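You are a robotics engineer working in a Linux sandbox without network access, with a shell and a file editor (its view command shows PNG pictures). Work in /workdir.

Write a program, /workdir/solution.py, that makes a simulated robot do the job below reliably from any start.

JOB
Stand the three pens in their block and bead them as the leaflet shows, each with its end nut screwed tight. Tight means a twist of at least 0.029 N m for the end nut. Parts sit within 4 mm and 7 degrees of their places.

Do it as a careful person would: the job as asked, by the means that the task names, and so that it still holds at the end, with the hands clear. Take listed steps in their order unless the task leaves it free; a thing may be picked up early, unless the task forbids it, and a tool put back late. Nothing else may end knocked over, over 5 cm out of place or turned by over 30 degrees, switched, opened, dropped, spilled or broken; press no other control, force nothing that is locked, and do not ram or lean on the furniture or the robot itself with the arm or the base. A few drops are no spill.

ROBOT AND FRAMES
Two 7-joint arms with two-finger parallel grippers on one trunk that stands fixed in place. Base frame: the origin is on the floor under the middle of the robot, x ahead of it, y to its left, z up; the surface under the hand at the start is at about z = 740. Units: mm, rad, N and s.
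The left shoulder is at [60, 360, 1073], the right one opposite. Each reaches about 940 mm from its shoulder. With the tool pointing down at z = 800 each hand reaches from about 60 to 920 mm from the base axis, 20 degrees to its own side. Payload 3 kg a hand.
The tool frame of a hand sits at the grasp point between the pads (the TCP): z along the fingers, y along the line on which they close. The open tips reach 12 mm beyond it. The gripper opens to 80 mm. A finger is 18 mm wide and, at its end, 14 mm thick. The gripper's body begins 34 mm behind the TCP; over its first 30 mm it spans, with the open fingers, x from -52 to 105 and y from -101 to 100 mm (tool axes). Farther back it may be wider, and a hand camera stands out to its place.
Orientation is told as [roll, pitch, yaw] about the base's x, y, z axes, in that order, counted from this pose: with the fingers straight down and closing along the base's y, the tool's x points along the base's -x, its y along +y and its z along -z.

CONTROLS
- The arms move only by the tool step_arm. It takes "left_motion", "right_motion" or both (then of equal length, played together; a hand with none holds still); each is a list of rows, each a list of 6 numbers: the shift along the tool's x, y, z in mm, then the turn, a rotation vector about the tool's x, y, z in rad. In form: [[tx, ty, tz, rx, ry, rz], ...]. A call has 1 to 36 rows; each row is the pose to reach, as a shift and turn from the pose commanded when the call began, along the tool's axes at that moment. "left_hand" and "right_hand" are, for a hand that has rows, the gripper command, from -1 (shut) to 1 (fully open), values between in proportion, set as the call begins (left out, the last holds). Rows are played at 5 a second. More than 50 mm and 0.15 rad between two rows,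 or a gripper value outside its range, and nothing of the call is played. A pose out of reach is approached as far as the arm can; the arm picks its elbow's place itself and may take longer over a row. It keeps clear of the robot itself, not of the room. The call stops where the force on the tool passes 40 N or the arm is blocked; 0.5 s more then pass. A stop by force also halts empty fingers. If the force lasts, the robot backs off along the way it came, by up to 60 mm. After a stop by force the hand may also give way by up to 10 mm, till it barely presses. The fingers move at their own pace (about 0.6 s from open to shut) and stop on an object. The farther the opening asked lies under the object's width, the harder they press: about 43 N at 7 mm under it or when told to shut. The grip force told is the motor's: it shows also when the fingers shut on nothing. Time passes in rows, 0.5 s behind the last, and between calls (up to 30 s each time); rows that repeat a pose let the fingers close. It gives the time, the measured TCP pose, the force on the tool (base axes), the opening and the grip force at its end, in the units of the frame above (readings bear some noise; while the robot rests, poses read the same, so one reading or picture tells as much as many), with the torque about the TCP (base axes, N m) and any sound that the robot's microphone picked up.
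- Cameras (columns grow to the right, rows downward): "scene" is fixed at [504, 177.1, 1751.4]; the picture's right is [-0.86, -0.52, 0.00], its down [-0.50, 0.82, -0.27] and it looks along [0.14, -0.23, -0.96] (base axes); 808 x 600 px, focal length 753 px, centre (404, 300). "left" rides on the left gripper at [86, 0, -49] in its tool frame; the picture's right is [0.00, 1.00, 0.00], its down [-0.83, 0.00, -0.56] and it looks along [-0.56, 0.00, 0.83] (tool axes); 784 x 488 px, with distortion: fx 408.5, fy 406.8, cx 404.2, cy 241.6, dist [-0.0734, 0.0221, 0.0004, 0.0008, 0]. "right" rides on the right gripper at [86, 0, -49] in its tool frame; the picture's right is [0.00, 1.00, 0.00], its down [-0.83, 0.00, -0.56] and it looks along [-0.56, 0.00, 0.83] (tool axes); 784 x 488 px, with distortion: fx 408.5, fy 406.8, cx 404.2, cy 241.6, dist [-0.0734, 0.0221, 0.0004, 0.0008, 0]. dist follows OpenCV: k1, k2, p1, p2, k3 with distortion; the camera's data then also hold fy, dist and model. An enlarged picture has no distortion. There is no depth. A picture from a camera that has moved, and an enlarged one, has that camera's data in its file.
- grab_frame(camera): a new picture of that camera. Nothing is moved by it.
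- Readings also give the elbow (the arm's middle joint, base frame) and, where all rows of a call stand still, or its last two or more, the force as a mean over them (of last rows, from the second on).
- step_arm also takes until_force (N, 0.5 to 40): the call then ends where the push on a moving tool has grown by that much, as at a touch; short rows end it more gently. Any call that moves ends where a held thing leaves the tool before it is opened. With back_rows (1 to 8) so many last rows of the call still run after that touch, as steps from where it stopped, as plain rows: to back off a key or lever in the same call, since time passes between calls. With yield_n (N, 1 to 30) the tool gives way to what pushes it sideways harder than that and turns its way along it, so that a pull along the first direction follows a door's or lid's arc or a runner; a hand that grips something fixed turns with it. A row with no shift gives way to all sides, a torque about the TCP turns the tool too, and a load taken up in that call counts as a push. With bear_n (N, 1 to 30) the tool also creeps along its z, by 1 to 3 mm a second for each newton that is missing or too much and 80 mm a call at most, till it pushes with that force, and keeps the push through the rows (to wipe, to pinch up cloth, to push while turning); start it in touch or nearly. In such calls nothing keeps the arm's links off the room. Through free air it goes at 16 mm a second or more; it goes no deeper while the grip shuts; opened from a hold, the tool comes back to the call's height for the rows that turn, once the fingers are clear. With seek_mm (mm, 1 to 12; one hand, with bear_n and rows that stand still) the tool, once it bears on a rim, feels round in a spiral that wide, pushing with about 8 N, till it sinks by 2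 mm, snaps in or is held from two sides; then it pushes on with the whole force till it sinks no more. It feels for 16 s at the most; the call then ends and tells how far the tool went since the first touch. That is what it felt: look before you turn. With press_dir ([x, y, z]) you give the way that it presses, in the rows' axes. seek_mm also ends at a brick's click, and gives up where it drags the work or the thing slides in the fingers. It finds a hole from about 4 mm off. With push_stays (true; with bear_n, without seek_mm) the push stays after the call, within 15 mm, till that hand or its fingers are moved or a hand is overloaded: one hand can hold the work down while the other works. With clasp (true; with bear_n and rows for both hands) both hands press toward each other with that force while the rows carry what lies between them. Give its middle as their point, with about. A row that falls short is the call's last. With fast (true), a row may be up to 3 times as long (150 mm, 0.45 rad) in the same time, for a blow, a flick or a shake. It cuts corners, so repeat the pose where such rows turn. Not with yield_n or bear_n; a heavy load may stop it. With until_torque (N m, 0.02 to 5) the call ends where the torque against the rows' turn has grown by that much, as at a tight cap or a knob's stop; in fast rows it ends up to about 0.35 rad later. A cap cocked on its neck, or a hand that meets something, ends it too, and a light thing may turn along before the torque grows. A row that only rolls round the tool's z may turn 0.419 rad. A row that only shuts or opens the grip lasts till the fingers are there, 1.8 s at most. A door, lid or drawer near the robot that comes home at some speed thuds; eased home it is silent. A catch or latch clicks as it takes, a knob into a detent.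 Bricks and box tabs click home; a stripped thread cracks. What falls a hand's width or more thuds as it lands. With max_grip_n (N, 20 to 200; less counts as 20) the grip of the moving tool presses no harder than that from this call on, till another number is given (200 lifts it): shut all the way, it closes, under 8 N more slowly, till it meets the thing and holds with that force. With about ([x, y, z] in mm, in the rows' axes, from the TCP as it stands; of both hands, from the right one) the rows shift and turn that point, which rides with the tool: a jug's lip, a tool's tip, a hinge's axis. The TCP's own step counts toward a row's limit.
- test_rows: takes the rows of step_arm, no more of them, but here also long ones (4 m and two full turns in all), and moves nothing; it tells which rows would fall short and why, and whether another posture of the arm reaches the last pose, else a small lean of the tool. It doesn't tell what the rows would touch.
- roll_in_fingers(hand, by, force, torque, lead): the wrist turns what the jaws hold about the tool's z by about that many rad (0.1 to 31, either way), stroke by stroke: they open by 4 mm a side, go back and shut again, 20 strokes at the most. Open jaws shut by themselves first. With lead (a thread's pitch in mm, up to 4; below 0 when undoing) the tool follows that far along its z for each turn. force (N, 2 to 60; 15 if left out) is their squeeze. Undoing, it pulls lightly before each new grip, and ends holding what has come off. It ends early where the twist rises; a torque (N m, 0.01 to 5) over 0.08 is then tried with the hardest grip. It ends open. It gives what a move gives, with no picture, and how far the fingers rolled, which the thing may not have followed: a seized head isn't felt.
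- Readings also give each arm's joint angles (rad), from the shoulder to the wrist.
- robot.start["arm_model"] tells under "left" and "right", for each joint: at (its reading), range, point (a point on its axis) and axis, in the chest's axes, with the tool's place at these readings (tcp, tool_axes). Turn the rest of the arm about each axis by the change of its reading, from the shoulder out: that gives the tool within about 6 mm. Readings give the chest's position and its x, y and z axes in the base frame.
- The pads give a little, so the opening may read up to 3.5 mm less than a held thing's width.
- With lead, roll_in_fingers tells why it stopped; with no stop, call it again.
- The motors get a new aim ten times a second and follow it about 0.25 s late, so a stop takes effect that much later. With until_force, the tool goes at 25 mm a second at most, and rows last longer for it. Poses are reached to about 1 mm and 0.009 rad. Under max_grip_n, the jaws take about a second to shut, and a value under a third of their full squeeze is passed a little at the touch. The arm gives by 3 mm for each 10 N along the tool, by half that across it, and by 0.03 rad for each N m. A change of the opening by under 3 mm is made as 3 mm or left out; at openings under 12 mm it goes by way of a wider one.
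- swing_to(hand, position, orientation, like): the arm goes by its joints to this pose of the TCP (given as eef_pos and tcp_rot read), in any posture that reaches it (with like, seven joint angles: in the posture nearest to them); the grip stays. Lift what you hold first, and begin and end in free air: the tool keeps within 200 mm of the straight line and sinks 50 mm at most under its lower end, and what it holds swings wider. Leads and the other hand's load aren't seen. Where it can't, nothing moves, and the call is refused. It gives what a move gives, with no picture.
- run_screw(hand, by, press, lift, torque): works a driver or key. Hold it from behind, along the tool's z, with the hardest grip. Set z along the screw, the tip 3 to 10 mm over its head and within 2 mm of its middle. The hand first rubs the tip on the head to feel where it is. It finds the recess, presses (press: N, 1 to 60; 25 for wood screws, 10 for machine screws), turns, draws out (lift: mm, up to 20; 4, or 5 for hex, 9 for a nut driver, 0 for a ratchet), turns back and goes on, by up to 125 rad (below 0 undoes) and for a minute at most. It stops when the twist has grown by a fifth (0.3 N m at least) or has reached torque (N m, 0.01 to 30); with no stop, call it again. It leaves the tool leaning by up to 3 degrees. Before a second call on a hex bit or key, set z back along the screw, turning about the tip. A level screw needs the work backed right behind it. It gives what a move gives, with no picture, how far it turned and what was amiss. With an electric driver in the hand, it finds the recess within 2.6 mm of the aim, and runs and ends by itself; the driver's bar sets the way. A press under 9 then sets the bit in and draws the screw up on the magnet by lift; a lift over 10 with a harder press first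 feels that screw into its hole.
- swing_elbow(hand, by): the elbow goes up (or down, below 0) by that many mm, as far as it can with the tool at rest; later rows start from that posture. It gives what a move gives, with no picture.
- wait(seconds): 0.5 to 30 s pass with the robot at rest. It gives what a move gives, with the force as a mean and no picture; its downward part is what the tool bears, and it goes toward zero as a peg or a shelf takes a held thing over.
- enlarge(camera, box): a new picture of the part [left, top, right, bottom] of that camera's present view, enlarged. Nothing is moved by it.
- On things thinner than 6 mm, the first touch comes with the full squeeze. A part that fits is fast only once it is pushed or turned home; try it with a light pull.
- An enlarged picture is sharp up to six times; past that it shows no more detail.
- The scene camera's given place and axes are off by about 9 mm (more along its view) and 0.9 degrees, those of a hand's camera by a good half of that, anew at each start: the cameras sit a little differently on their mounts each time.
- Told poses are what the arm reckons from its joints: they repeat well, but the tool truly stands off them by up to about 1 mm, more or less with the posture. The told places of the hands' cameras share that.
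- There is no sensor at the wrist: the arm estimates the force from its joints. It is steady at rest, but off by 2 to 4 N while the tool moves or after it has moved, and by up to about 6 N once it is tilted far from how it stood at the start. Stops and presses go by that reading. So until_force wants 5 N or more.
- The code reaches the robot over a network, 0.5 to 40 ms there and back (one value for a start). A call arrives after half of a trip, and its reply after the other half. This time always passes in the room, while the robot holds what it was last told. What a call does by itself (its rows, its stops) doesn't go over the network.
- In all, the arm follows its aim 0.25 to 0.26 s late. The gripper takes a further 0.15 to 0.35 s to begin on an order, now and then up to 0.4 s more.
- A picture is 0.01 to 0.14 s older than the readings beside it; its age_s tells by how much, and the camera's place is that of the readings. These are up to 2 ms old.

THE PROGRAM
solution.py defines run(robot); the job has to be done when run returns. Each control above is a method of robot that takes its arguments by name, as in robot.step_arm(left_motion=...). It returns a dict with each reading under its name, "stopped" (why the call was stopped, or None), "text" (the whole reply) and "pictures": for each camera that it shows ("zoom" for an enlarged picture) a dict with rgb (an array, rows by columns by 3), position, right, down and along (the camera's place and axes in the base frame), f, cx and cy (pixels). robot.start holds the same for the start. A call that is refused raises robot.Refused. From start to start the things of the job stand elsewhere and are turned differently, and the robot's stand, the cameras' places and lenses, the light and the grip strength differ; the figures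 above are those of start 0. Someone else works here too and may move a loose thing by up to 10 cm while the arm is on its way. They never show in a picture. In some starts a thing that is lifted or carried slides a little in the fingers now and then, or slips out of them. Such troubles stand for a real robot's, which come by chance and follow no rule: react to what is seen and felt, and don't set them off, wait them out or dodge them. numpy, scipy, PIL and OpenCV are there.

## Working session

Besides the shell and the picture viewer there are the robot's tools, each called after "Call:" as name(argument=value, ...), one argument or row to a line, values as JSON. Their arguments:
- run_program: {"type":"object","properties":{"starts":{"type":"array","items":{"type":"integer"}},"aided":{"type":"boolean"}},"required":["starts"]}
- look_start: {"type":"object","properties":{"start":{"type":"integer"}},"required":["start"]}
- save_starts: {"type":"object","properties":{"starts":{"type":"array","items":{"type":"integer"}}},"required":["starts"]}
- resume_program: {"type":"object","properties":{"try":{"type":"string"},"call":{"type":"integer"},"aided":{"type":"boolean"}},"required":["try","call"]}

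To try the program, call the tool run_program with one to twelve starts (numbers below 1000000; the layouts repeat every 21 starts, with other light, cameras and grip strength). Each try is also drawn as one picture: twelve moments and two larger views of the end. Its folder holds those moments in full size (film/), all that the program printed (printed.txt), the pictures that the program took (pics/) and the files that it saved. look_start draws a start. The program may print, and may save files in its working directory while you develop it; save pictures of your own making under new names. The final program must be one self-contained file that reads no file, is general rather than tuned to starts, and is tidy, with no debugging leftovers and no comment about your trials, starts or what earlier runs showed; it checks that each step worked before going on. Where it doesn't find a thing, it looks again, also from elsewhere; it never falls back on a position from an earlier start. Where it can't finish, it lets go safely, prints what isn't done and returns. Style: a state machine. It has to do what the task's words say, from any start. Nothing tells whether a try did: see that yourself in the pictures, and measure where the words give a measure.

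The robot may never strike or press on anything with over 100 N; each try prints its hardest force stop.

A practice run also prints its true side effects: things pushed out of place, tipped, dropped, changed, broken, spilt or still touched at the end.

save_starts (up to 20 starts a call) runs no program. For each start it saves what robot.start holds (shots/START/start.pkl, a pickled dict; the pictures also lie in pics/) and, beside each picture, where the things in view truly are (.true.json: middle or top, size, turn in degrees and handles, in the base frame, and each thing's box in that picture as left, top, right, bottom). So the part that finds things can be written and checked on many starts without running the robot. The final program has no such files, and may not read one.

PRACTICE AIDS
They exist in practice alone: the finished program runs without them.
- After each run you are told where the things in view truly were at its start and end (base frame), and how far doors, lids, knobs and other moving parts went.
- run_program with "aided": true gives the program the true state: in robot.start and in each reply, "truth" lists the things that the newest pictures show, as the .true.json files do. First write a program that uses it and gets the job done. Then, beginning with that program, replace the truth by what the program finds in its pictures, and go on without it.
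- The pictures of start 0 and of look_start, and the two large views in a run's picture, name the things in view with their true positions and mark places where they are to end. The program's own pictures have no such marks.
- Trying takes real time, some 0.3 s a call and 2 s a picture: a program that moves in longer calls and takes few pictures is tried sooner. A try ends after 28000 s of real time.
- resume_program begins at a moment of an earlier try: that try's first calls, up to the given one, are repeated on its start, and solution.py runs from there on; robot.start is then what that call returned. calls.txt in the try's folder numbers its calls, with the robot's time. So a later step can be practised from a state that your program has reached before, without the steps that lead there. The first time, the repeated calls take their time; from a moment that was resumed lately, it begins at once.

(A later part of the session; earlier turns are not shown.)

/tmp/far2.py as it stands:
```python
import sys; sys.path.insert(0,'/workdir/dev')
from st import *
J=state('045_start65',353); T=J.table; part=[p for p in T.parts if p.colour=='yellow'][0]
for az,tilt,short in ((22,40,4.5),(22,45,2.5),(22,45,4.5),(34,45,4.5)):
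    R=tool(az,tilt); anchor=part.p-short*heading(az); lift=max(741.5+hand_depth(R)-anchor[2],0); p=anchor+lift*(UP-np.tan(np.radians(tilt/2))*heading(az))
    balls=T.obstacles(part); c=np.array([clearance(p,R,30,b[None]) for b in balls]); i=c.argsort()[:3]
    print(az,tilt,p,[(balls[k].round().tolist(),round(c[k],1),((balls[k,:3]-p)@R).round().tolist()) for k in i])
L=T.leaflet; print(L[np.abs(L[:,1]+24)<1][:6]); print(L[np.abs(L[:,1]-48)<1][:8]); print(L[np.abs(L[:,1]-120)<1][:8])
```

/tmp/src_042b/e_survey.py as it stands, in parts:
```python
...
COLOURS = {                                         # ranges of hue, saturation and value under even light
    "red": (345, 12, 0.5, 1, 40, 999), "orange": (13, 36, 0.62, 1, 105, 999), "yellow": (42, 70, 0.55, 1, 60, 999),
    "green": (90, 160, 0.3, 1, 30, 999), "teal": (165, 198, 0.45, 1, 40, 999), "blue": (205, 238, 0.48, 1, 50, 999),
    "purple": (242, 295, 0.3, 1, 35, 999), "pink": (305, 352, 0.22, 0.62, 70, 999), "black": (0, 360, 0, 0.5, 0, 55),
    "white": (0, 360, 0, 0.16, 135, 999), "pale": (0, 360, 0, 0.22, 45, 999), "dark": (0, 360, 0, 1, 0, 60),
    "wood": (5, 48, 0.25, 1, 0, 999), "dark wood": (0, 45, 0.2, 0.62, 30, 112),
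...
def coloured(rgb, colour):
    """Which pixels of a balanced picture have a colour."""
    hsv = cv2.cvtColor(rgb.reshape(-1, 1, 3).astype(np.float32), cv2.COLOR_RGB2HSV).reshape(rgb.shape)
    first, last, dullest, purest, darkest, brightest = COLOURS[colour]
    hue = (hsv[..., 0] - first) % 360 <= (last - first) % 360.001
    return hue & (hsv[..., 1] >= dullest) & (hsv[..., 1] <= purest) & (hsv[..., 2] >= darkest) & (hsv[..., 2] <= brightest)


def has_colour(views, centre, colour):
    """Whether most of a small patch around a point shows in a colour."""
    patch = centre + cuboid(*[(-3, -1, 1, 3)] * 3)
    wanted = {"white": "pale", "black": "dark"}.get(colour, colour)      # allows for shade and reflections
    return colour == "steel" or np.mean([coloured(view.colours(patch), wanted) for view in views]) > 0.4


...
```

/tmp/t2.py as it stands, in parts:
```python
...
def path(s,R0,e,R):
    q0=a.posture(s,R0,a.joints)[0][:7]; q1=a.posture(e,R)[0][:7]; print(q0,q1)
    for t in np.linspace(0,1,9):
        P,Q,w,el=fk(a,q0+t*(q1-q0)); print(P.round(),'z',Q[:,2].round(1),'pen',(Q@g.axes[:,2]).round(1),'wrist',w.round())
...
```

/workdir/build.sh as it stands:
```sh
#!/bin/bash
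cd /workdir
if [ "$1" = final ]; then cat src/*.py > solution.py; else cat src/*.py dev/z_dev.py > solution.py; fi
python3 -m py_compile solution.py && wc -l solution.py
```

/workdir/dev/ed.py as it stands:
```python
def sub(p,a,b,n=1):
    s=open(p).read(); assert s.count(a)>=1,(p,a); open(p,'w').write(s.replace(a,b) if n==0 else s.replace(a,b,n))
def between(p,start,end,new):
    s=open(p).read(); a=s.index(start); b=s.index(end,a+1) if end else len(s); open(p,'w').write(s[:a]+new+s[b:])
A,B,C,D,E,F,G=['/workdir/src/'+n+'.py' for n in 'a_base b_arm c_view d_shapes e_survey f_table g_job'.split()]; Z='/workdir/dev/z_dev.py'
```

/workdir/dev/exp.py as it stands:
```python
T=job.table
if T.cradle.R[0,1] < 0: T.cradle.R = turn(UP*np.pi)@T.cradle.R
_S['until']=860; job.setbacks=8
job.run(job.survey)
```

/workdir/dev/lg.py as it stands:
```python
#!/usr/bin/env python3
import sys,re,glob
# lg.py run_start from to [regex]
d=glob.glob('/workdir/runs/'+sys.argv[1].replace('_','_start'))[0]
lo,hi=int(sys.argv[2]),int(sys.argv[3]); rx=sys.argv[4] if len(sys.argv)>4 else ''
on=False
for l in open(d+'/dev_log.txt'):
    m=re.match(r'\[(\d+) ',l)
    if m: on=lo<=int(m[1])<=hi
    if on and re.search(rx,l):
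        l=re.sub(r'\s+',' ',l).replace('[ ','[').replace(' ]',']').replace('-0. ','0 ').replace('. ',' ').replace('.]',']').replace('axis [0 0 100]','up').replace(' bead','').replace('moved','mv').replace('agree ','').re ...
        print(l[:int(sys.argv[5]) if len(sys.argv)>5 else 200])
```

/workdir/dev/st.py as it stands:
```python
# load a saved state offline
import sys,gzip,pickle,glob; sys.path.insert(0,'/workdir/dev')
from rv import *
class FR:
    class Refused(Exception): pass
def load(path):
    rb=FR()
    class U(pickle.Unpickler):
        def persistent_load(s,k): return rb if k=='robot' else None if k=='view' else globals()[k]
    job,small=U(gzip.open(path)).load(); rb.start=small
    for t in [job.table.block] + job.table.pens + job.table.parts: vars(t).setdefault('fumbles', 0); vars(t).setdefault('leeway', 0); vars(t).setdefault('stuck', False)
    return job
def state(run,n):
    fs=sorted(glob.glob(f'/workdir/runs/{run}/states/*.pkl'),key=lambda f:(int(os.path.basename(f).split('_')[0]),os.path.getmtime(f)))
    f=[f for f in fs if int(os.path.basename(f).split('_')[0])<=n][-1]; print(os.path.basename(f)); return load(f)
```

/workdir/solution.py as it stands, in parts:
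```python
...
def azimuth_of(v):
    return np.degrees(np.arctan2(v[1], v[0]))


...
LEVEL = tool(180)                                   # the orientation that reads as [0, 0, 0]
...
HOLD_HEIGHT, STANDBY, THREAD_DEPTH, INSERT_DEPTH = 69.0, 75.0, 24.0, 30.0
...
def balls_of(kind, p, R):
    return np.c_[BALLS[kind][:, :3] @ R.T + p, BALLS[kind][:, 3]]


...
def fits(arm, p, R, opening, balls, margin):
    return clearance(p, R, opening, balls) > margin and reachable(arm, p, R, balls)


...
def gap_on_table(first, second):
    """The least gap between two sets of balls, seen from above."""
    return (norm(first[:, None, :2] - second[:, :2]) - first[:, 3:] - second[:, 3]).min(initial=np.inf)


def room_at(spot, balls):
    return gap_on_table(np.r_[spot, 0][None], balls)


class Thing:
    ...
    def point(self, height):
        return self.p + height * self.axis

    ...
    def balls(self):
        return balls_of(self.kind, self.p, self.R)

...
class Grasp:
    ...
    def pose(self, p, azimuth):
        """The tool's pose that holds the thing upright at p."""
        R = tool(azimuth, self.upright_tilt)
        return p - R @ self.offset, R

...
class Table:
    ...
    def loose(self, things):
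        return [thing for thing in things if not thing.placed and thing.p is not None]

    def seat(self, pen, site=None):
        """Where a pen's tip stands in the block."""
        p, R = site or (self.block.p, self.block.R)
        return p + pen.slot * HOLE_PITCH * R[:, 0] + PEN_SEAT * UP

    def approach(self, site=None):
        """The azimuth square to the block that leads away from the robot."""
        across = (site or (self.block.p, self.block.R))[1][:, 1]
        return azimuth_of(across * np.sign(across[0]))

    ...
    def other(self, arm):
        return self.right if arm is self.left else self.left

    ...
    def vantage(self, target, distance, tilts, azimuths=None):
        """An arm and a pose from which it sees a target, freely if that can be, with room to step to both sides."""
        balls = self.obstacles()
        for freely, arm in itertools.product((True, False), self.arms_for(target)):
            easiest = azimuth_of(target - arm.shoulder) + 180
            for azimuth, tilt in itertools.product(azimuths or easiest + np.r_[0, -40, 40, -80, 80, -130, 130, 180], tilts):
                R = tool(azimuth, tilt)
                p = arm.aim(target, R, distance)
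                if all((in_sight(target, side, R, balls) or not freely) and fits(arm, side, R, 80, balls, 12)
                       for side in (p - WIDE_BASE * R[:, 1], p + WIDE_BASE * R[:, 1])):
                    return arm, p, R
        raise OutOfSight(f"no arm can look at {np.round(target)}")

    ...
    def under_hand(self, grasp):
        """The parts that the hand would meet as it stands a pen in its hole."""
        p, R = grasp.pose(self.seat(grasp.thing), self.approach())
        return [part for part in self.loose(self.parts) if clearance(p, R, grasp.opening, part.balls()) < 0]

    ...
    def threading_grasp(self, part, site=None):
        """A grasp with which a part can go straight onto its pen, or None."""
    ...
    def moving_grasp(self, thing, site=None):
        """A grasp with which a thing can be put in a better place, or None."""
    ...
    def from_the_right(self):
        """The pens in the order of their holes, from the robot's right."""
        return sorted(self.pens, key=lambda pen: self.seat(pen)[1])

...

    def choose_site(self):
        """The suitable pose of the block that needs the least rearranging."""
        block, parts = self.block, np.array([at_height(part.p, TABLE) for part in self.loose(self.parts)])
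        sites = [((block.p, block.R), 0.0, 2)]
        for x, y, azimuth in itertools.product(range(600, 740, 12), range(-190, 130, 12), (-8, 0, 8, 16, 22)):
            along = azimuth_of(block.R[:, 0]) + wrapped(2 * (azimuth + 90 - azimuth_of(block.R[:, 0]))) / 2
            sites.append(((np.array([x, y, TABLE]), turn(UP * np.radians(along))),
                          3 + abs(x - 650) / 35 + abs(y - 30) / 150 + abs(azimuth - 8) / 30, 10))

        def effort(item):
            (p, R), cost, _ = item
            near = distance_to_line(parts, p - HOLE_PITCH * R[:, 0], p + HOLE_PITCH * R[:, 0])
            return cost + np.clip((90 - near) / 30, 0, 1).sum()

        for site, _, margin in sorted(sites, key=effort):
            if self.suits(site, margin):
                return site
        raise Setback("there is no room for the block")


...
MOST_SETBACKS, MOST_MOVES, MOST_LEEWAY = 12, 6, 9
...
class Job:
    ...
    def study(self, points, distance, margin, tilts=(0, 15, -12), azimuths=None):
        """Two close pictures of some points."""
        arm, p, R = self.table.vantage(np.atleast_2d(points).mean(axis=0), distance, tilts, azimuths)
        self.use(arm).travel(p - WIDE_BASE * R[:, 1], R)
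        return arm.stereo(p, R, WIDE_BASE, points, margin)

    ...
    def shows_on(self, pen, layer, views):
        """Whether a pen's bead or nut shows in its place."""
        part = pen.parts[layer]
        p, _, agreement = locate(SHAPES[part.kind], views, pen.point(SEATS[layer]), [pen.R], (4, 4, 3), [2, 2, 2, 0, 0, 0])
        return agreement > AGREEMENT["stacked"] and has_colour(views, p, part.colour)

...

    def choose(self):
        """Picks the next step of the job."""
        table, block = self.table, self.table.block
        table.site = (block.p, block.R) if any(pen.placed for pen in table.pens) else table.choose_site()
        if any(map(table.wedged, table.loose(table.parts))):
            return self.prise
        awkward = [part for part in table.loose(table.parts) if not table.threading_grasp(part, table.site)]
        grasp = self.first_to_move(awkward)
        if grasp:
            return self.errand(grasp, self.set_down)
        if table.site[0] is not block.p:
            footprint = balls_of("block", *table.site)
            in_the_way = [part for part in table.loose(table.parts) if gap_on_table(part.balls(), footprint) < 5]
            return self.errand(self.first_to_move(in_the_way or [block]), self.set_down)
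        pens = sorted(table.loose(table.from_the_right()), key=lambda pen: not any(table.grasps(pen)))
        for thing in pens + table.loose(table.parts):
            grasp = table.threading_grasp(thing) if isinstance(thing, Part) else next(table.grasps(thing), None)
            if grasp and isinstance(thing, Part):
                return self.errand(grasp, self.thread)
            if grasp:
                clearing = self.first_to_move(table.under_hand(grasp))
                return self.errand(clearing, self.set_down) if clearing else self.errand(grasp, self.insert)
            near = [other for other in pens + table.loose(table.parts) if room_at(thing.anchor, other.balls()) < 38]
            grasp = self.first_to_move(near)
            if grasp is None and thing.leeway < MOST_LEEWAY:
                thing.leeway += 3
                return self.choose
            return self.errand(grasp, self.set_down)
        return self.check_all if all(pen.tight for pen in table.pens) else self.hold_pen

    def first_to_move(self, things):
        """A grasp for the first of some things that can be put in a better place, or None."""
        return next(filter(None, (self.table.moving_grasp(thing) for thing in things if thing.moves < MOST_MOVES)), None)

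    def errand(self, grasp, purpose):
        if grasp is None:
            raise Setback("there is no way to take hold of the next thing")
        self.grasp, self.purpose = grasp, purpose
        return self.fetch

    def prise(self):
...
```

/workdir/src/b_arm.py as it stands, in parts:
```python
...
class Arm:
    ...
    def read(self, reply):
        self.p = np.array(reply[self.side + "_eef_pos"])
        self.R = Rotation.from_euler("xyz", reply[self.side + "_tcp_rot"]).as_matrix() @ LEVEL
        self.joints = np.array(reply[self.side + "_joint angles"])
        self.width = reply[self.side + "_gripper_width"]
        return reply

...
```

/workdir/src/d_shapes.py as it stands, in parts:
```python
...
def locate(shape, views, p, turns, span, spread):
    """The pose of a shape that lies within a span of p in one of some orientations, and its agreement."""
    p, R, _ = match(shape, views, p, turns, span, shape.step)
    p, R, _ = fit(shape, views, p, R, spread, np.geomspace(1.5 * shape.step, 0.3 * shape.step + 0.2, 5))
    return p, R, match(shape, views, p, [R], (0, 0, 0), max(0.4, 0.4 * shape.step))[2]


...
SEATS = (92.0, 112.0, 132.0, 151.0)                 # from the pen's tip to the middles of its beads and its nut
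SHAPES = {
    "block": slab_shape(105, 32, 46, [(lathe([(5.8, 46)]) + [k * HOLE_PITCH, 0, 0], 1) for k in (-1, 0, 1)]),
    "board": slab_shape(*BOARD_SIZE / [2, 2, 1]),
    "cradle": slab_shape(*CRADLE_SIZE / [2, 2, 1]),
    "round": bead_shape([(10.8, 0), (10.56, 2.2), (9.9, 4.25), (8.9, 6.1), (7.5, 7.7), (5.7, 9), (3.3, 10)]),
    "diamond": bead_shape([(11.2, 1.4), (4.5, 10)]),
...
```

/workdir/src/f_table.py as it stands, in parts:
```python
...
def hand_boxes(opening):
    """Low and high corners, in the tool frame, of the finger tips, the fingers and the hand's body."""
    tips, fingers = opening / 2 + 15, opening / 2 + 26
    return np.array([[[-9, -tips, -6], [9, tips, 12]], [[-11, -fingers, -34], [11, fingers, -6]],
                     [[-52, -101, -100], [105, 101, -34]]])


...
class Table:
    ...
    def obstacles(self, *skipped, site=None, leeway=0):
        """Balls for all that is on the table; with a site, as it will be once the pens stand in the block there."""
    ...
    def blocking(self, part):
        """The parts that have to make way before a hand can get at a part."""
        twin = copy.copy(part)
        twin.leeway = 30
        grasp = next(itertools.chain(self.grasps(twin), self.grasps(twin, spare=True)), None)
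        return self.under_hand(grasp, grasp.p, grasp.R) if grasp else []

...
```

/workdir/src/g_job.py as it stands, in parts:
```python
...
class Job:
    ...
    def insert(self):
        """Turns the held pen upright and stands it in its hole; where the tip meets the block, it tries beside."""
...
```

```bash
cd /workdir && ./build.sh && (python3 dev/mc.py 0 0 2 3 4 5 6 7 8 9 10 > /tmp/a1.txt 2>&1 & python3 dev/mc.py 0 11 12 13 14 15 16 17 18 19 20 > /tmp/a2.txt 2>&1; wait); f(){ sed 's/T\[[0-9 ]*\]\/[0-9]*//g; s/ [0-9]*s worst.*//' "$@"; }; diff <(f /tmp/mc_before.txt) <(f /tmp/a1.txt /tmp/a2.txt) | cut -c1-220; echo "/workdir/runs/038_start65/states/316_survey.pkl 430" > dev/resume.txt
```

```text
1967 solution.py
2d1
< ok  1 0  lee 0
8c7
< ok  7 0 mv:red_diam.r.0 mv:yellow_r.l.0 mv:steel_nu.r.90 mv:steel_nu.r.20 mv:white_di.l.0 BLOCK>[636.  50.]/-8    lee 0
---
> ok  7 0 mv:red_diam.r.0 mv:yellow_r.l.0 mv:steel_nu.r.90 mv:steel_nu.r.20 mv:white_di.l.0 BLOCK>[636.  50.]/-8   mv:green_ro.l.0  lee 0
```

Call:
resume_program(
  try="runs/038_start65",
  call=316,
  aided=true,
)

```text
start 65: the program ran to its end; ended at 590 s after 117 calls; force stops 0; side effects: none; picture: runs/046_start65/film.png
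truly, at the start (base frame, mm): pen block middle [740.0, 60.0, 763.0], turned -90.0 degrees; pink pen middle [716.0, 352.0, 759.0], turned -85.0 degrees; white round bead middle [616.0, -182.0, 750.0], turned -64.0 degrees; red diamond bead middle [640.0, -121.0, 750.0], turned -36.0 degrees; yellow round bead middle [842.0, -4.0, 750.0], turned -24.0 degrees; teal pen middle [720.0, 301.0, 759.0], turned -85.0 degrees; blue barrel bead middle [787.0, -376.0, 750.0], turned -138.0 degrees; white diamond bead middle [827.0, -75.0, 750.0], turned 94.0 degrees; green round bead middle [660.0, -35.0, 750.0], turned 77.0 degrees; black pen middle [712.0, 401.0, 759.0], turned -85.0 degrees; orange round bead middle [832.0, -399.0, 750.0], turned 154.0 degrees; purple barrel bead middle [601.0, -21.0, 750.0], turned -171.0 degrees; pink diamond bead middle [706.0, -240.0, 758.0], turned -88.0 degrees; end nut middle [756.0, -238.0, 756.0], turned -88.0 degrees; end nut middle [754.0, -190.0, 756.0], turned -88.0 degrees; end nut middle [800.0, -270.0, 754.0], turned -89.0 degrees
truly, at the end (base frame, mm): pen block middle [635.0, 39.0, 763.0], turned -82.0 degrees; pink pen middle [716.0, 352.0, 759.0], turned -85.0 degrees; white round bead middle [616.0, -182.0, 750.0], turned -64.0 degrees; red diamond bead middle [640.0, -121.0, 750.0], turned -36.0 degrees; yellow round bead middle [888.0, -25.0, 750.0], turned -24.0 degrees; teal pen middle [634.0, 38.0, 822.0], turned -71.0 degrees; blue barrel bead middle [787.0, -376.0, 750.0], turned -138.0 degrees; white diamond bead middle [827.0, -75.0, 750.0], turned 94.0 degrees; green round bead middle [626.0, -241.0, 750.0], turned 77.0 degrees; black pen middle [647.0, -30.0, 822.0], turned -90.0 degrees; orange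 round bead middle [832.0, -399.0, 750.0], turned 154.0 degrees; purple barrel bead middle [586.0, -280.0, 750.0], turned -171.0 degrees; pink diamond bead middle [706.0, -240.0, 758.0], turned -88.0 degrees; end nut middle [756.0, -238.0, 756.0], turned -88.0 degrees; end nut middle [754.0, -190.0, 756.0], turned -88.0 degrees; end nut middle [705.0, -360.0, 748.0], turned -112.0 degrees
The black pen stands.
The teal pen stands.
['n'] > _S['until']: raise RuntimeError('enough')
                                                  ^^^^^^^^^^^^^^^^^^^^^^^^^^^^
RuntimeError: enough
```

```bash
cd /workdir && python3 dev/lg.py 046_65 0 2000 "SETBACK|fetch|STOP|SOUND|lift|set_down|thread|grip|off|NOTE|REFUSED|yellow|Trace|Error" 170 | head -30
```

```text
[353 468s] loc 2 [887.7 -24.3 749.8] mv [0.1 0.1 -0] up 0.91 | yellow round err [-0.3 0.7 -0.2] t 0 
[353 468s] rec round [887.7 -24.3 749.8] mv [1.7 1.7 -3.2] up 0.91 | yellow round err [-0.3 0.7 -0.2] t 0 
[353 468s] fetch black pen left [694.2 400 761.6] [4.4 -11.7] off [-55.7 0 12.9] 
[366 491s] grip 9.9 
[366 491s] lift 
[369 493s] insert black pen left [696 399.8 761.8] [4.2 -11.6] off [-55.8 0.6 14.7] 
[384 512s] STOP step_arm stopped in row 7 (left hand): until_force [643.7 -30.4 828.3] 
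[385 513s] STOP step_arm stopped in row 3 (left hand): until_force [643.6 -30.3 828.3] 
[388 534s] off left [644.1 -30.5 817.7] by [1.1 -1.5 -2.6] way [0 0 12] {} q4 1.80 ['left_ft_force: [0.6, 2.9, -2.5]'] 
[393 538s] fetch teal pen left [702.8 299.3 761.6] [4.5 -11.6] off [-55.6 0 13.4] 
[403 554s] grip 9.9 
[403 554s] lift 
[406 556s] insert teal pen left [703.9 299.6 761.4] [4.5 -11.8] off [-53.2 0.4 27] 
[424 578s] STOP step_arm stopped in row 7 (left hand): until_force [625.2 38 829.1] 
[425 579s] STOP step_arm stopped in row 3 (left hand): until_force [625.4 37.9 829.2] 
[426 584s] STOP step_arm stopped in row 3 (left hand): it sank and bears again, or is held from two sides; the commanded pose is now the measured one [624.1 37.1 806.6] 
[433 590s] Traceback (most recent call last): 
 if _S.get('until') and _S['n'] > _S['until']: raise RuntimeError('enough') 
RuntimeError: enough 
```

```bash
cd /workdir && sed -i 's/045_start65/046_start65/' /tmp/far2.py && python3 - <<'E'
s=open('/tmp/far2.py').read()
s=s.replace("balls=T.obstacles(part); c=","balls=T.leaflet; c=").replace("i=c.argsort()[:3]","i=c.argsort()[:2]").replace("((22,40,4.5),(22,45,2.5),(22,45,4.5),(34,45,4.5))","((22,40,4.5),(22,45,2.5),(22,45,4.5),(10,45,4.5))")
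s=s[:s.index('L=T.leaflet;')]+"print(T.blocking(part)); L=T.leaflet; print(L[(L[:,2]<755)][:,:2].T.round())"
open('/tmp/far2.py','w').write(s)
E
python3 /tmp/far2.py | sed 's/np.float64//g'
```

```text
353_fetch.pkl
22 40 [881.28 -26.9  756.48] [([966.0, -96.0, 852.0, 6.0], (-9.3), [102.0, 96.0, -39.0]), ([966.0, -84.0, 852.0, 6.0], (-5.8), [105.0, 85.0, -36.0])]
22 45 [882.87 -26.26 756.35] [([966.0, -96.0, 852.0, 6.0], (-3.6), [104.0, 96.0, -32.0]), ([966.0, -84.0, 852.0, 6.0], (-0.1), [107.0, 85.0, -28.0])]
22 45 [881.02 -27.01 756.35] [([966.0, -96.0, 852.0, 6.0], (-2.2), [105.0, 96.0, -30.0]), ([966.0, -108.0, 848.0, 6.0], (0.9), [99.0, 107.0, -31.0])]
10 45 [880.6  -25.55 756.35] [([918.0, -48.0, 752.0, 6.0], (12.2), [20.0, 29.0, 26.0]), ([918.0, -60.0, 752.0, 6.0], (13.2), [19.0, 40.0, 25.0])]
[]
[[ 912.  912.  912.  918.  918.  918.  918.  918.  918.  918.  918.  924.  924.  924.  924.  924.  924.  930.  930.  930.  930.  930.  936.  936.  936.  936.  936.
   942.  942.  942.  942.  942.  948.  948.  948.  954.  966.]
 [ -96.  -84.  -72. -132. -120. -108.  -60.  -48.  -36.  -24.  -12. -144.    0.   12.   24.   36.   48.   60.   72.   84.   96.  108.  120.  132.  144.  156.  168.
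   180.  192.  204.  216.  228.  240.  252.  264.  276. -156.]]
```

```bash
cd /workdir && ls runs/044_start82/film | head -20; python3 - <<'E'
from PIL import Image
import glob
fs=sorted(glob.glob('/workdir/runs/044_start82/film/*.png')); print(Image.open(fs[0]).size)
ims=[Image.open(fs[i]).convert('RGB') for i in (2,3,6,9)]
w,h=ims[0].size; s=Image.new('RGB',(2*w,2*h))
for k,im in enumerate(ims): s.paste(im,((k%2)*w,(k//2)*h))
s.thumbnail((1300,1000)); s.save('/workdir/view/a.png')
E
```

```text
00_0s.png
01_48s.png
02_75s.png
03_112s.png
04_166s.png
05_207s.png
06_291s.png
07_365s.png
08_504s.png
09_694s.png
10_772s.png
11_896s.png
(640, 400)
```

View /workdir/view/a.png

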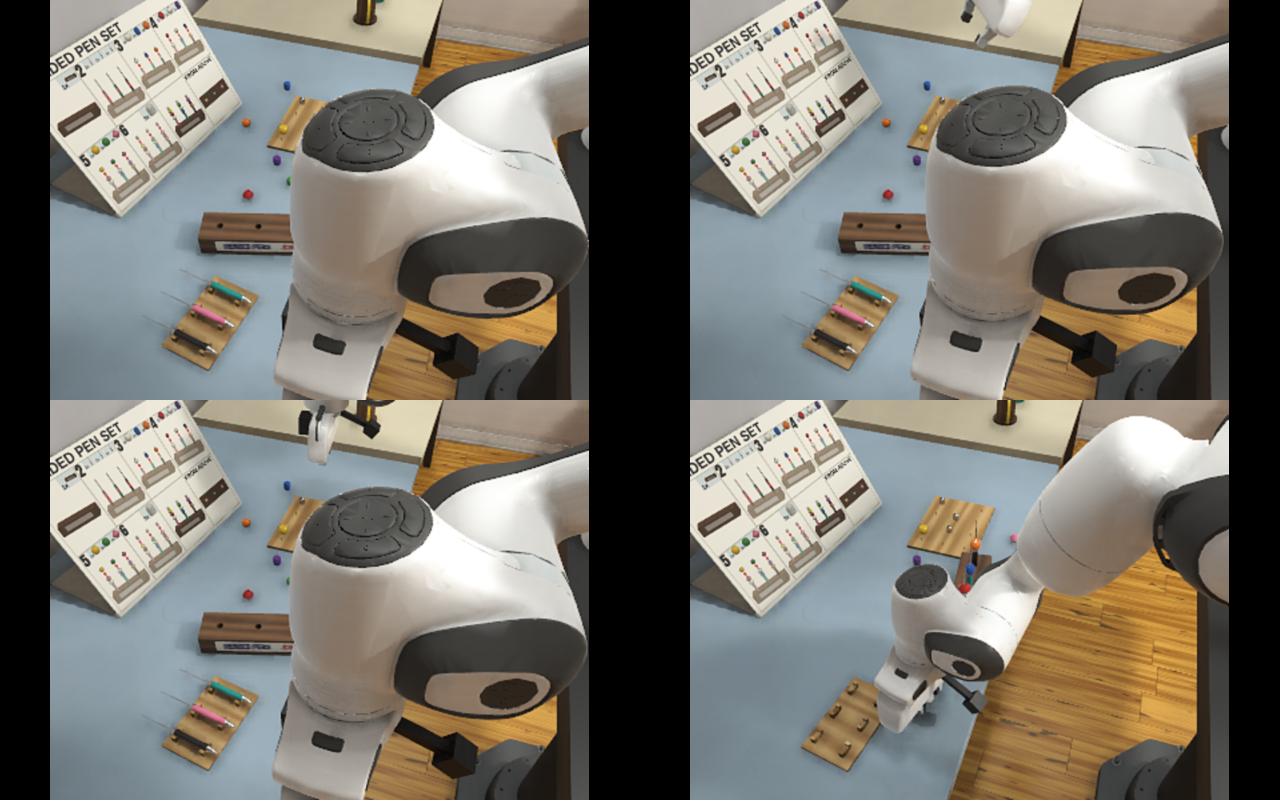

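```bash
cd /workdir && python3 - <<'E'
import sys; sys.path.insert(0,'dev')
from ed import *
sub(F,'''of the finger tips, the fingers and the hand's body."""''','''of the finger tips, the fingers, the hand's body and its camera."""''')
sub(F,'''[[-52, -101, -100], [105, 101, -34]]])''','''[[-52, -101, -100], [55, 101, -34]], [[55, -45, -100], [105, 45, -34]]])''')
E
./build.sh; python3 /tmp/far2.py | sed 's/np.float64//g' | sed -n 6p;  (python3 dev/mc.py 0 0 2 3 4 5 6 7 8 9 10 > /tmp/a1.txt 2>&1 & python3 dev/mc.py 0 11 12 13 14 15 16 17 18 19 20 > /tmp/a2.txt 2>&1; wait); f(){ sed 's/T\[[0-9 ]*\]\/[0-9]*//g; s/ [0-9]*s worst.*//' "$@"; }; diff <(f /tmp/mc_before.txt) <(f /tmp/a1.txt /tmp/a2.txt) | grep '^>' | cut -c1-220
```

```text
1967 solution.py
[<rv.Part object at 0x7fd5945615b0>]
> ok  3 0 mv:steel_nu.r.90 mv:steel_nu.r.20 BLOCK>[612.   2.]/8    lee 0
> ok  5 0 mv:steel_nu.r.20 mv:yellow_r.l.0 BLOCK>[648.  50.]/8    lee 0
> ok  6 0 mv:white_di.r.0 mv:yellow_r.r.0 mv:red_diam.l.0 BLOCK>[648.  26.]/8    lee 0
> ok  7 0 mv:red_diam.r.0 mv:yellow_r.l.0 mv:steel_nu.r.20 mv:white_di.l.0 BLOCK>[636.  50.]/-8   mv:green_ro.l.0  lee 0
> ok  14 0 mv:blue_bar.r.15 mv:red_diam.r.0 BLOCK>[660.  50.]/8    lee 0
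> ok  19 0 mv:white_ro.r.16 mv:white_di.l.0 BLOCK>[624.  26.]/8    lee 0
```

Call:
resume_program(
  try="runs/038_start65",
  call=316,
  aided=true,
)

```text
start 65: the program ran to its end; ended at 613 s after 135 calls; force stops 0; side effects: none; picture: runs/047_start65/film.png
truly, at the start (base frame, mm): pen block middle [740.0, 60.0, 763.0], turned -90.0 degrees; pink pen middle [716.0, 352.0, 759.0], turned -85.0 degrees; white round bead middle [616.0, -182.0, 750.0], turned -64.0 degrees; red diamond bead middle [640.0, -121.0, 750.0], turned -36.0 degrees; yellow round bead middle [842.0, -4.0, 750.0], turned -24.0 degrees; teal pen middle [720.0, 301.0, 759.0], turned -85.0 degrees; blue barrel bead middle [787.0, -376.0, 750.0], turned -138.0 degrees; white diamond bead middle [827.0, -75.0, 750.0], turned 94.0 degrees; green round bead middle [660.0, -35.0, 750.0], turned 77.0 degrees; black pen middle [712.0, 401.0, 759.0], turned -85.0 degrees; orange round bead middle [832.0, -399.0, 750.0], turned 154.0 degrees; purple barrel bead middle [601.0, -21.0, 750.0], turned -171.0 degrees; pink diamond bead middle [706.0, -240.0, 758.0], turned -88.0 degrees; end nut middle [756.0, -238.0, 756.0], turned -88.0 degrees; end nut middle [754.0, -190.0, 756.0], turned -88.0 degrees; end nut middle [800.0, -270.0, 754.0], turned -89.0 degrees
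truly, at the end (base frame, mm): pen block middle [636.0, 39.0, 763.0], turned -82.0 degrees; pink pen middle [716.0, 352.0, 759.0], turned -85.0 degrees; white round bead middle [616.0, -182.0, 750.0], turned -64.0 degrees; red diamond bead middle [640.0, -121.0, 750.0], turned -36.0 degrees; yellow round bead middle [649.0, -315.0, 750.0], turned 6.0 degrees; teal pen middle [720.0, 301.0, 759.0], turned -85.0 degrees; blue barrel bead middle [787.0, -376.0, 750.0], turned -138.0 degrees; white diamond bead middle [724.0, -60.0, 750.0], turned -177.0 degrees; green round bead middle [626.0, -241.0, 750.0], turned 77.0 degrees; black pen middle [646.0, -30.0, 822.0], turned -89.0 degrees; orange round bead middle [832.0, -399.0, 750.0], turned 154.0 degrees; purple barrel bead middle [586.0, -280.0, 750.0], turned -171.0 degrees; pink diamond bead middle [706.0, -240.0, 758.0], turned -88.0 degrees; end nut middle [756.0, -238.0, 756.0], turned -88.0 degrees; end nut middle [754.0, -190.0, 756.0], turned -88.0 degrees; end nut middle [705.0, -360.0, 748.0], turned -112.0 degrees
The black pen stands.
['n'] > _S['until']: raise RuntimeError('enough')
                                                  ^^^^^^^^^^^^^^^^^^^^^^^^^^^^
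RuntimeError: enough
```

```bash
cd /workdir && python3 dev/lg.py 047_65 0 2000 "SETBACK|fetch|STOP|SOUND|lift|set_down|thread|grip|off|NOTE|REFUSED|yellow|Trace|Error" 170 | head -30
```

```text
[353 470s] loc 2 [886.9 -24.6 751.2] mv [0.1 0.2 0.2] up 0.87 | yellow round err [-1.1 0.4 1.2] t 0 
[353 470s] rec round [886.9 -24.6 751.2] mv [0.9 1.4 -1.8] up 0.87 | yellow round err [-1.1 0.4 1.2] t 0 
[353 470s] fetch white diamond right [825.9 -74.4 755.1] [210 -12] off [0.5 0 4.8] 
[362 486s] grip 21.3 
[362 486s] lift 
[365 487s] set_down white diamond right [825.6 -74.6 755.1] [210.2 -12] off [0.7 0 4.7] 
[380 507s] fetch yellow round right [880.9 -27 756.5] [22.1 40] off [1.5 0 8.2] 
[386 521s] loc 1 [887.8 -24.5 751.1] mv [0.9 0.1 -0] up 0.90 | yellow round err [-0.2 0.5 1.1] t 0 
[391 528s] grip 20.3 
[391 528s] lift 
[392 528s] loc 1 [887.6 -24 750.9] mv [0 0 -0.3] axis [-0.2 -0.1 100] 0.91 | yellow round err [-0.4 1 0.9] t 0 
[394 529s] loc 1 [888.3 -24.9 780.4] mv [0 0 0.1] axis [0 -0.2 100] 0.91 | yellow round err [0.3 1.1 0.4] t 0 
[394 529s] set_down yellow round right [881.6 -26.5 757.1] [22.5 40] off [1.1 0 8.7] 
[412 562s] loc 2 [648.2 -313.8 750.3] mv [-0.1 0.1 0.1] up 0.90 | yellow round err [-0.8 1.2 0.3] t 0 
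[412 562s] rec round [648.2 -313.8 750.3] mv [-0.5 0.1 -0.7] up 0.90 | yellow round err [-0.8 1.2 0.3] t 0 
[412 562s] fetch black pen left [694.9 400.2 761.5] [4.5 -11.3] off [-55.6 0 13.5] 
[425 586s] grip 9.9 
[425 586s] lift 
[428 587s] insert black pen left [695.7 399.6 761.2] [4.4 -11.4] off [-55.7 0.6 14.5] 
[451 613s] Traceback (most recent call last): 
 if _S.get('until') and _S['n'] > _S['until']: raise RuntimeError('enough') 
RuntimeError: enough 
```

```bash
cd /workdir && ./build.sh final >/dev/null; awk 'length>120{print FILENAME":"FNR": "$0}' src/*.py; python3 -m pyflakes solution.py 2>&1 | head; python3 - <<'E'
import re,ast
s=open('/workdir/solution.py').read(); t=ast.parse(s)
names=set()
for n in ast.walk(t):
    if isinstance(n,(ast.FunctionDef,ast.ClassDef)): names.add(n.name)
    if isinstance(n,ast.Name) and n.id.isupper(): names.add(n.id)
    if isinstance(n,ast.Attribute) and isinstance(n.ctx,ast.Store): names.add(n.attr)
print([n for n in names if len(re.findall(r'\b'+n+r'\b',s))<2])
print([i+1 for i in range(len(s.split('\n'))-3) if s.split('\n')[i:i+3]==['','','']])
E
./build.sh
```

```text
src/e_survey.py:31:     return hue & (hsv[..., 1] >= dullest) & (hsv[..., 1] <= purest) & (hsv[..., 2] >= darkest) & (hsv[..., 2] <= brightest)
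src/f_table.py:294:             for azimuth, tilt in itertools.product(azimuths or easiest + np.r_[0, -40, 40, -80, 80, -130, 130, 180], tilts):
src/f_table.py:505:             if not (fits(self.left, p, R, 40, fixed, margin) and fits(self.left, p - STANDBY * R[:, 2], R, 40, fixed, margin)
src/f_table.py:509:         return movable and all(any(self.grasps(pen, site)) or not any(self.grasps(pen)) for pen in self.loose(self.pens))
src/g_job.py:60:         views = self.study(block.p + SHAPES["block"].corners @ block.R.T, 290, 20, (0, -12, 10), (approach + 180, approach))
src/g_job.py:149:         p, _, agreement = locate(SHAPES[part.kind], views, pen.point(SEATS[layer]), [pen.R], (4, 4, 3), [2, 2, 2, 0, 0, 0])
src/g_job.py:349:         grasp = self.first_to_move(itertools.chain(awkward, (other for part in awkward for other in table.blocking(part))))
src/g_job.py:374:         return next(filter(None, (self.table.moving_grasp(thing) for thing in things if thing.moves < MOST_MOVES)), None)
python3.13: No module named pyflakes
['__str__']
[589]
1967 solution.py
```

```bash
cd /workdir && python3 - <<'E'
import sys; sys.path.insert(0,'dev')
from ed import *
between(E,'    hsv = cv2.cvtColor','def has_colour(','''    hsv = cv2.cvtColor(rgb.reshape(-1, 1, 3).astype(np.float32), cv2.COLOR_RGB2HSV).reshape(rgb.shape)
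    hue, saturation, value = np.moveaxis(hsv, -1, 0)
    first, last, dullest, purest, darkest, brightest = COLOURS[colour]
    right_hue = (hue - first) % 360 <= (last - first) % 360.001
    return right_hue & (saturation >= dullest) & (saturation <= purest) & (value >= darkest) & (value <= brightest)


''')
sub(F,'''            easiest = azimuth_of(target - arm.shoulder) + 180
            for azimuth, tilt in itertools.product(azimuths or easiest + np.r_[0, -40, 40, -80, 80, -130, 130, 180], tilts):
''','''            easiest = azimuth_of(target - arm.shoulder) + 180 + np.r_[0, -40, 40, -80, 80, -130, 130, 180]
            for azimuth, tilt in itertools.product(azimuths or easiest, tilts):
''')
between(F,'            if not (fits(self.left, p, R, 40, fixed, margin)','    def choose_site(','''            if not (all(fits(self.left, p - back * R[:, 2], R, 40, fixed, margin) for back in (0, STANDBY))
                    and fits(self.right, beyond, LEVEL, 40, fixed, 45)):
                return False
        if site[0] is not self.block.p and not self.moving_grasp(self.block, site):
            return False
        return all(any(self.grasps(pen, site)) or not any(self.grasps(pen)) for pen in self.loose(self.pens))

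''')
sub(G,'''        views = self.study(block.p + SHAPES["block"].corners @ block.R.T, 290, 20, (0, -12, 10), (approach + 180, approach))
''','''        corners = block.p + SHAPES["block"].corners @ block.R.T
        views = self.study(corners, 290, 20, (0, -12, 10), (approach + 180, approach))
''')
sub(G,'''        part = pen.parts[layer]
        p, _, agreement = locate(SHAPES[part.kind], views, pen.point(SEATS[layer]), [pen.R], (4, 4, 3), [2, 2, 2, 0, 0, 0])
''','''        part, place = pen.parts[layer], pen.point(SEATS[layer])
        p, _, agreement = locate(SHAPES[part.kind], views, place, [pen.R], (4, 4, 3), [2, 2, 2, 0, 0, 0])
''')
between(G,'    def choose(self):','    def errand(self','''    def choose(self):
        """Picks the next step: first room is made, then the pens and their parts follow in the leaflet's order."""
        table, block, parts = self.table, self.table.block, self.table.loose(self.table.parts)
        table.site = (block.p, block.R) if any(pen.placed for pen in table.pens) else table.choose_site()
        if any(map(table.wedged, parts)):
            return self.prise
        awkward = [part for part in parts if not table.threading_grasp(part, table.site)]
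        grasp = self.first_to_move(awkward) or self.first_to_move(sum(map(table.blocking, awkward), []))
        if grasp:
            return self.errand(grasp, self.set_down)
        if table.site[0] is not block.p:
            footprint = balls_of("block", *table.site)
            in_the_way = [part for part in parts if gap_on_table(part.balls(), footprint) < 5]
            return self.errand(self.first_to_move(in_the_way or [block]), self.set_down)
        pens = sorted(table.loose(table.from_the_right()), key=lambda pen: not any(table.grasps(pen)))
        if pens or parts:
            return self.errand_for(*pens, *parts)
        return self.check_all if all(pen.tight for pen in table.pens) else self.hold_pen

    def errand_for(self, thing, *others):
        """Sets out to bring a pen or part to its place or, where it can't be gripped for that, to make room."""
        table = self.table
        grasp = table.threading_grasp(thing) if isinstance(thing, Part) else next(table.grasps(thing), None)
        if grasp and isinstance(thing, Part):
            return self.errand(grasp, self.thread)
        if grasp:
            clearing = self.first_to_move(table.under_hand(grasp, *grasp.pose(table.seat(thing), table.approach())))
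            return self.errand(clearing, self.set_down) if clearing else self.errand(grasp, self.insert)
        grasp = self.first_to_move([thing] + [other for other in others if room_at(thing.anchor, other.balls()) < 38])
        if grasp is None and thing.leeway < MOST_LEEWAY:
            thing.leeway += 3
            return self.choose
        return self.errand(grasp, self.set_down)

    def first_to_move(self, things):
        """A grasp for the first of some things that can be put in a better place, or None."""
        grasps = (self.table.moving_grasp(thing) for thing in things if thing.moves < MOST_MOVES)
        return next(filter(None, grasps), None)

''')
s=open(D).read(); open(D,'w').write(s.rstrip('\n')+'\n')
sub(D,'}\n\nLEANS','}\nLEANS')
E
tail -c 200 src/d_shapes.py; head -5 src/e_survey.py; ./build.sh final >/dev/null; awk 'length>120{print FILENAME":"FNR": "$0}' src/*.py; python3 - <<'E'
s=open('/workdir/solution.py').read().split('\n')
print([i+1 for i in range(len(s)-3) if s[i:i+3]==['','','']], [(i+1,l[-30:]) for i,l in enumerate(s) if l.startswith('# ---') and s[i-2:i]!=['','']])
E
./build.sh; python3 dev/mc.py 1 4 9 | cut -c1-200; rm -rf /tmp/src_048; cp -r src /tmp/src_048
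```

```text
 + turns, (1.2, 1.2, 1.6), 0.45)
    swivel = [0, 0, 0] if R[2, 2] > 0.99 else [0, 0, 0.2] if kind == "nut" else [0.1, 0.1, 0.1]
    return locate(shape, views, p, [R], (0, 0, 0), [1, 1, 2] + swivel)


# ------------------------------------------------------------------------------------- the table from above

CELL = 2.0
[] [(318, '--------------------- pictures')]
1973 solution.py
ok  4 1 mv:steel_nu.r.89 mv:steel_nu.r.18 mv:steel_nu.r.89 mv:steel_nu.r.18 BLOCK>[648. -46.]/-0 T[680 260]/92 T[680 260]/92 T[680 260]/92 DIST purple b>[755.  57.] lee 0 31s worst 2s
ok  9 1 mv:red_diam.r.0 DIST yellow r>[710. 129.] mv:white_di.r.0 mv:steel_nu.r.22 mv:steel_nu.r.86 mv:steel_nu.r.21 BLOCK>[648.  26.]/16 T[760 500]/100 mv:purple_b.l.0 T[760 500]/100 T[760 500]/100 l
```

```bash
cd /workdir && sed -i '1s/^$/\n/' src/c_view.py && head -4 src/c_view.py && ./build.sh && cp src/*.py /tmp/src_048/
```

```text
# ---------------------------------------------------------------------------------------------- pictures

1974 solution.py
```

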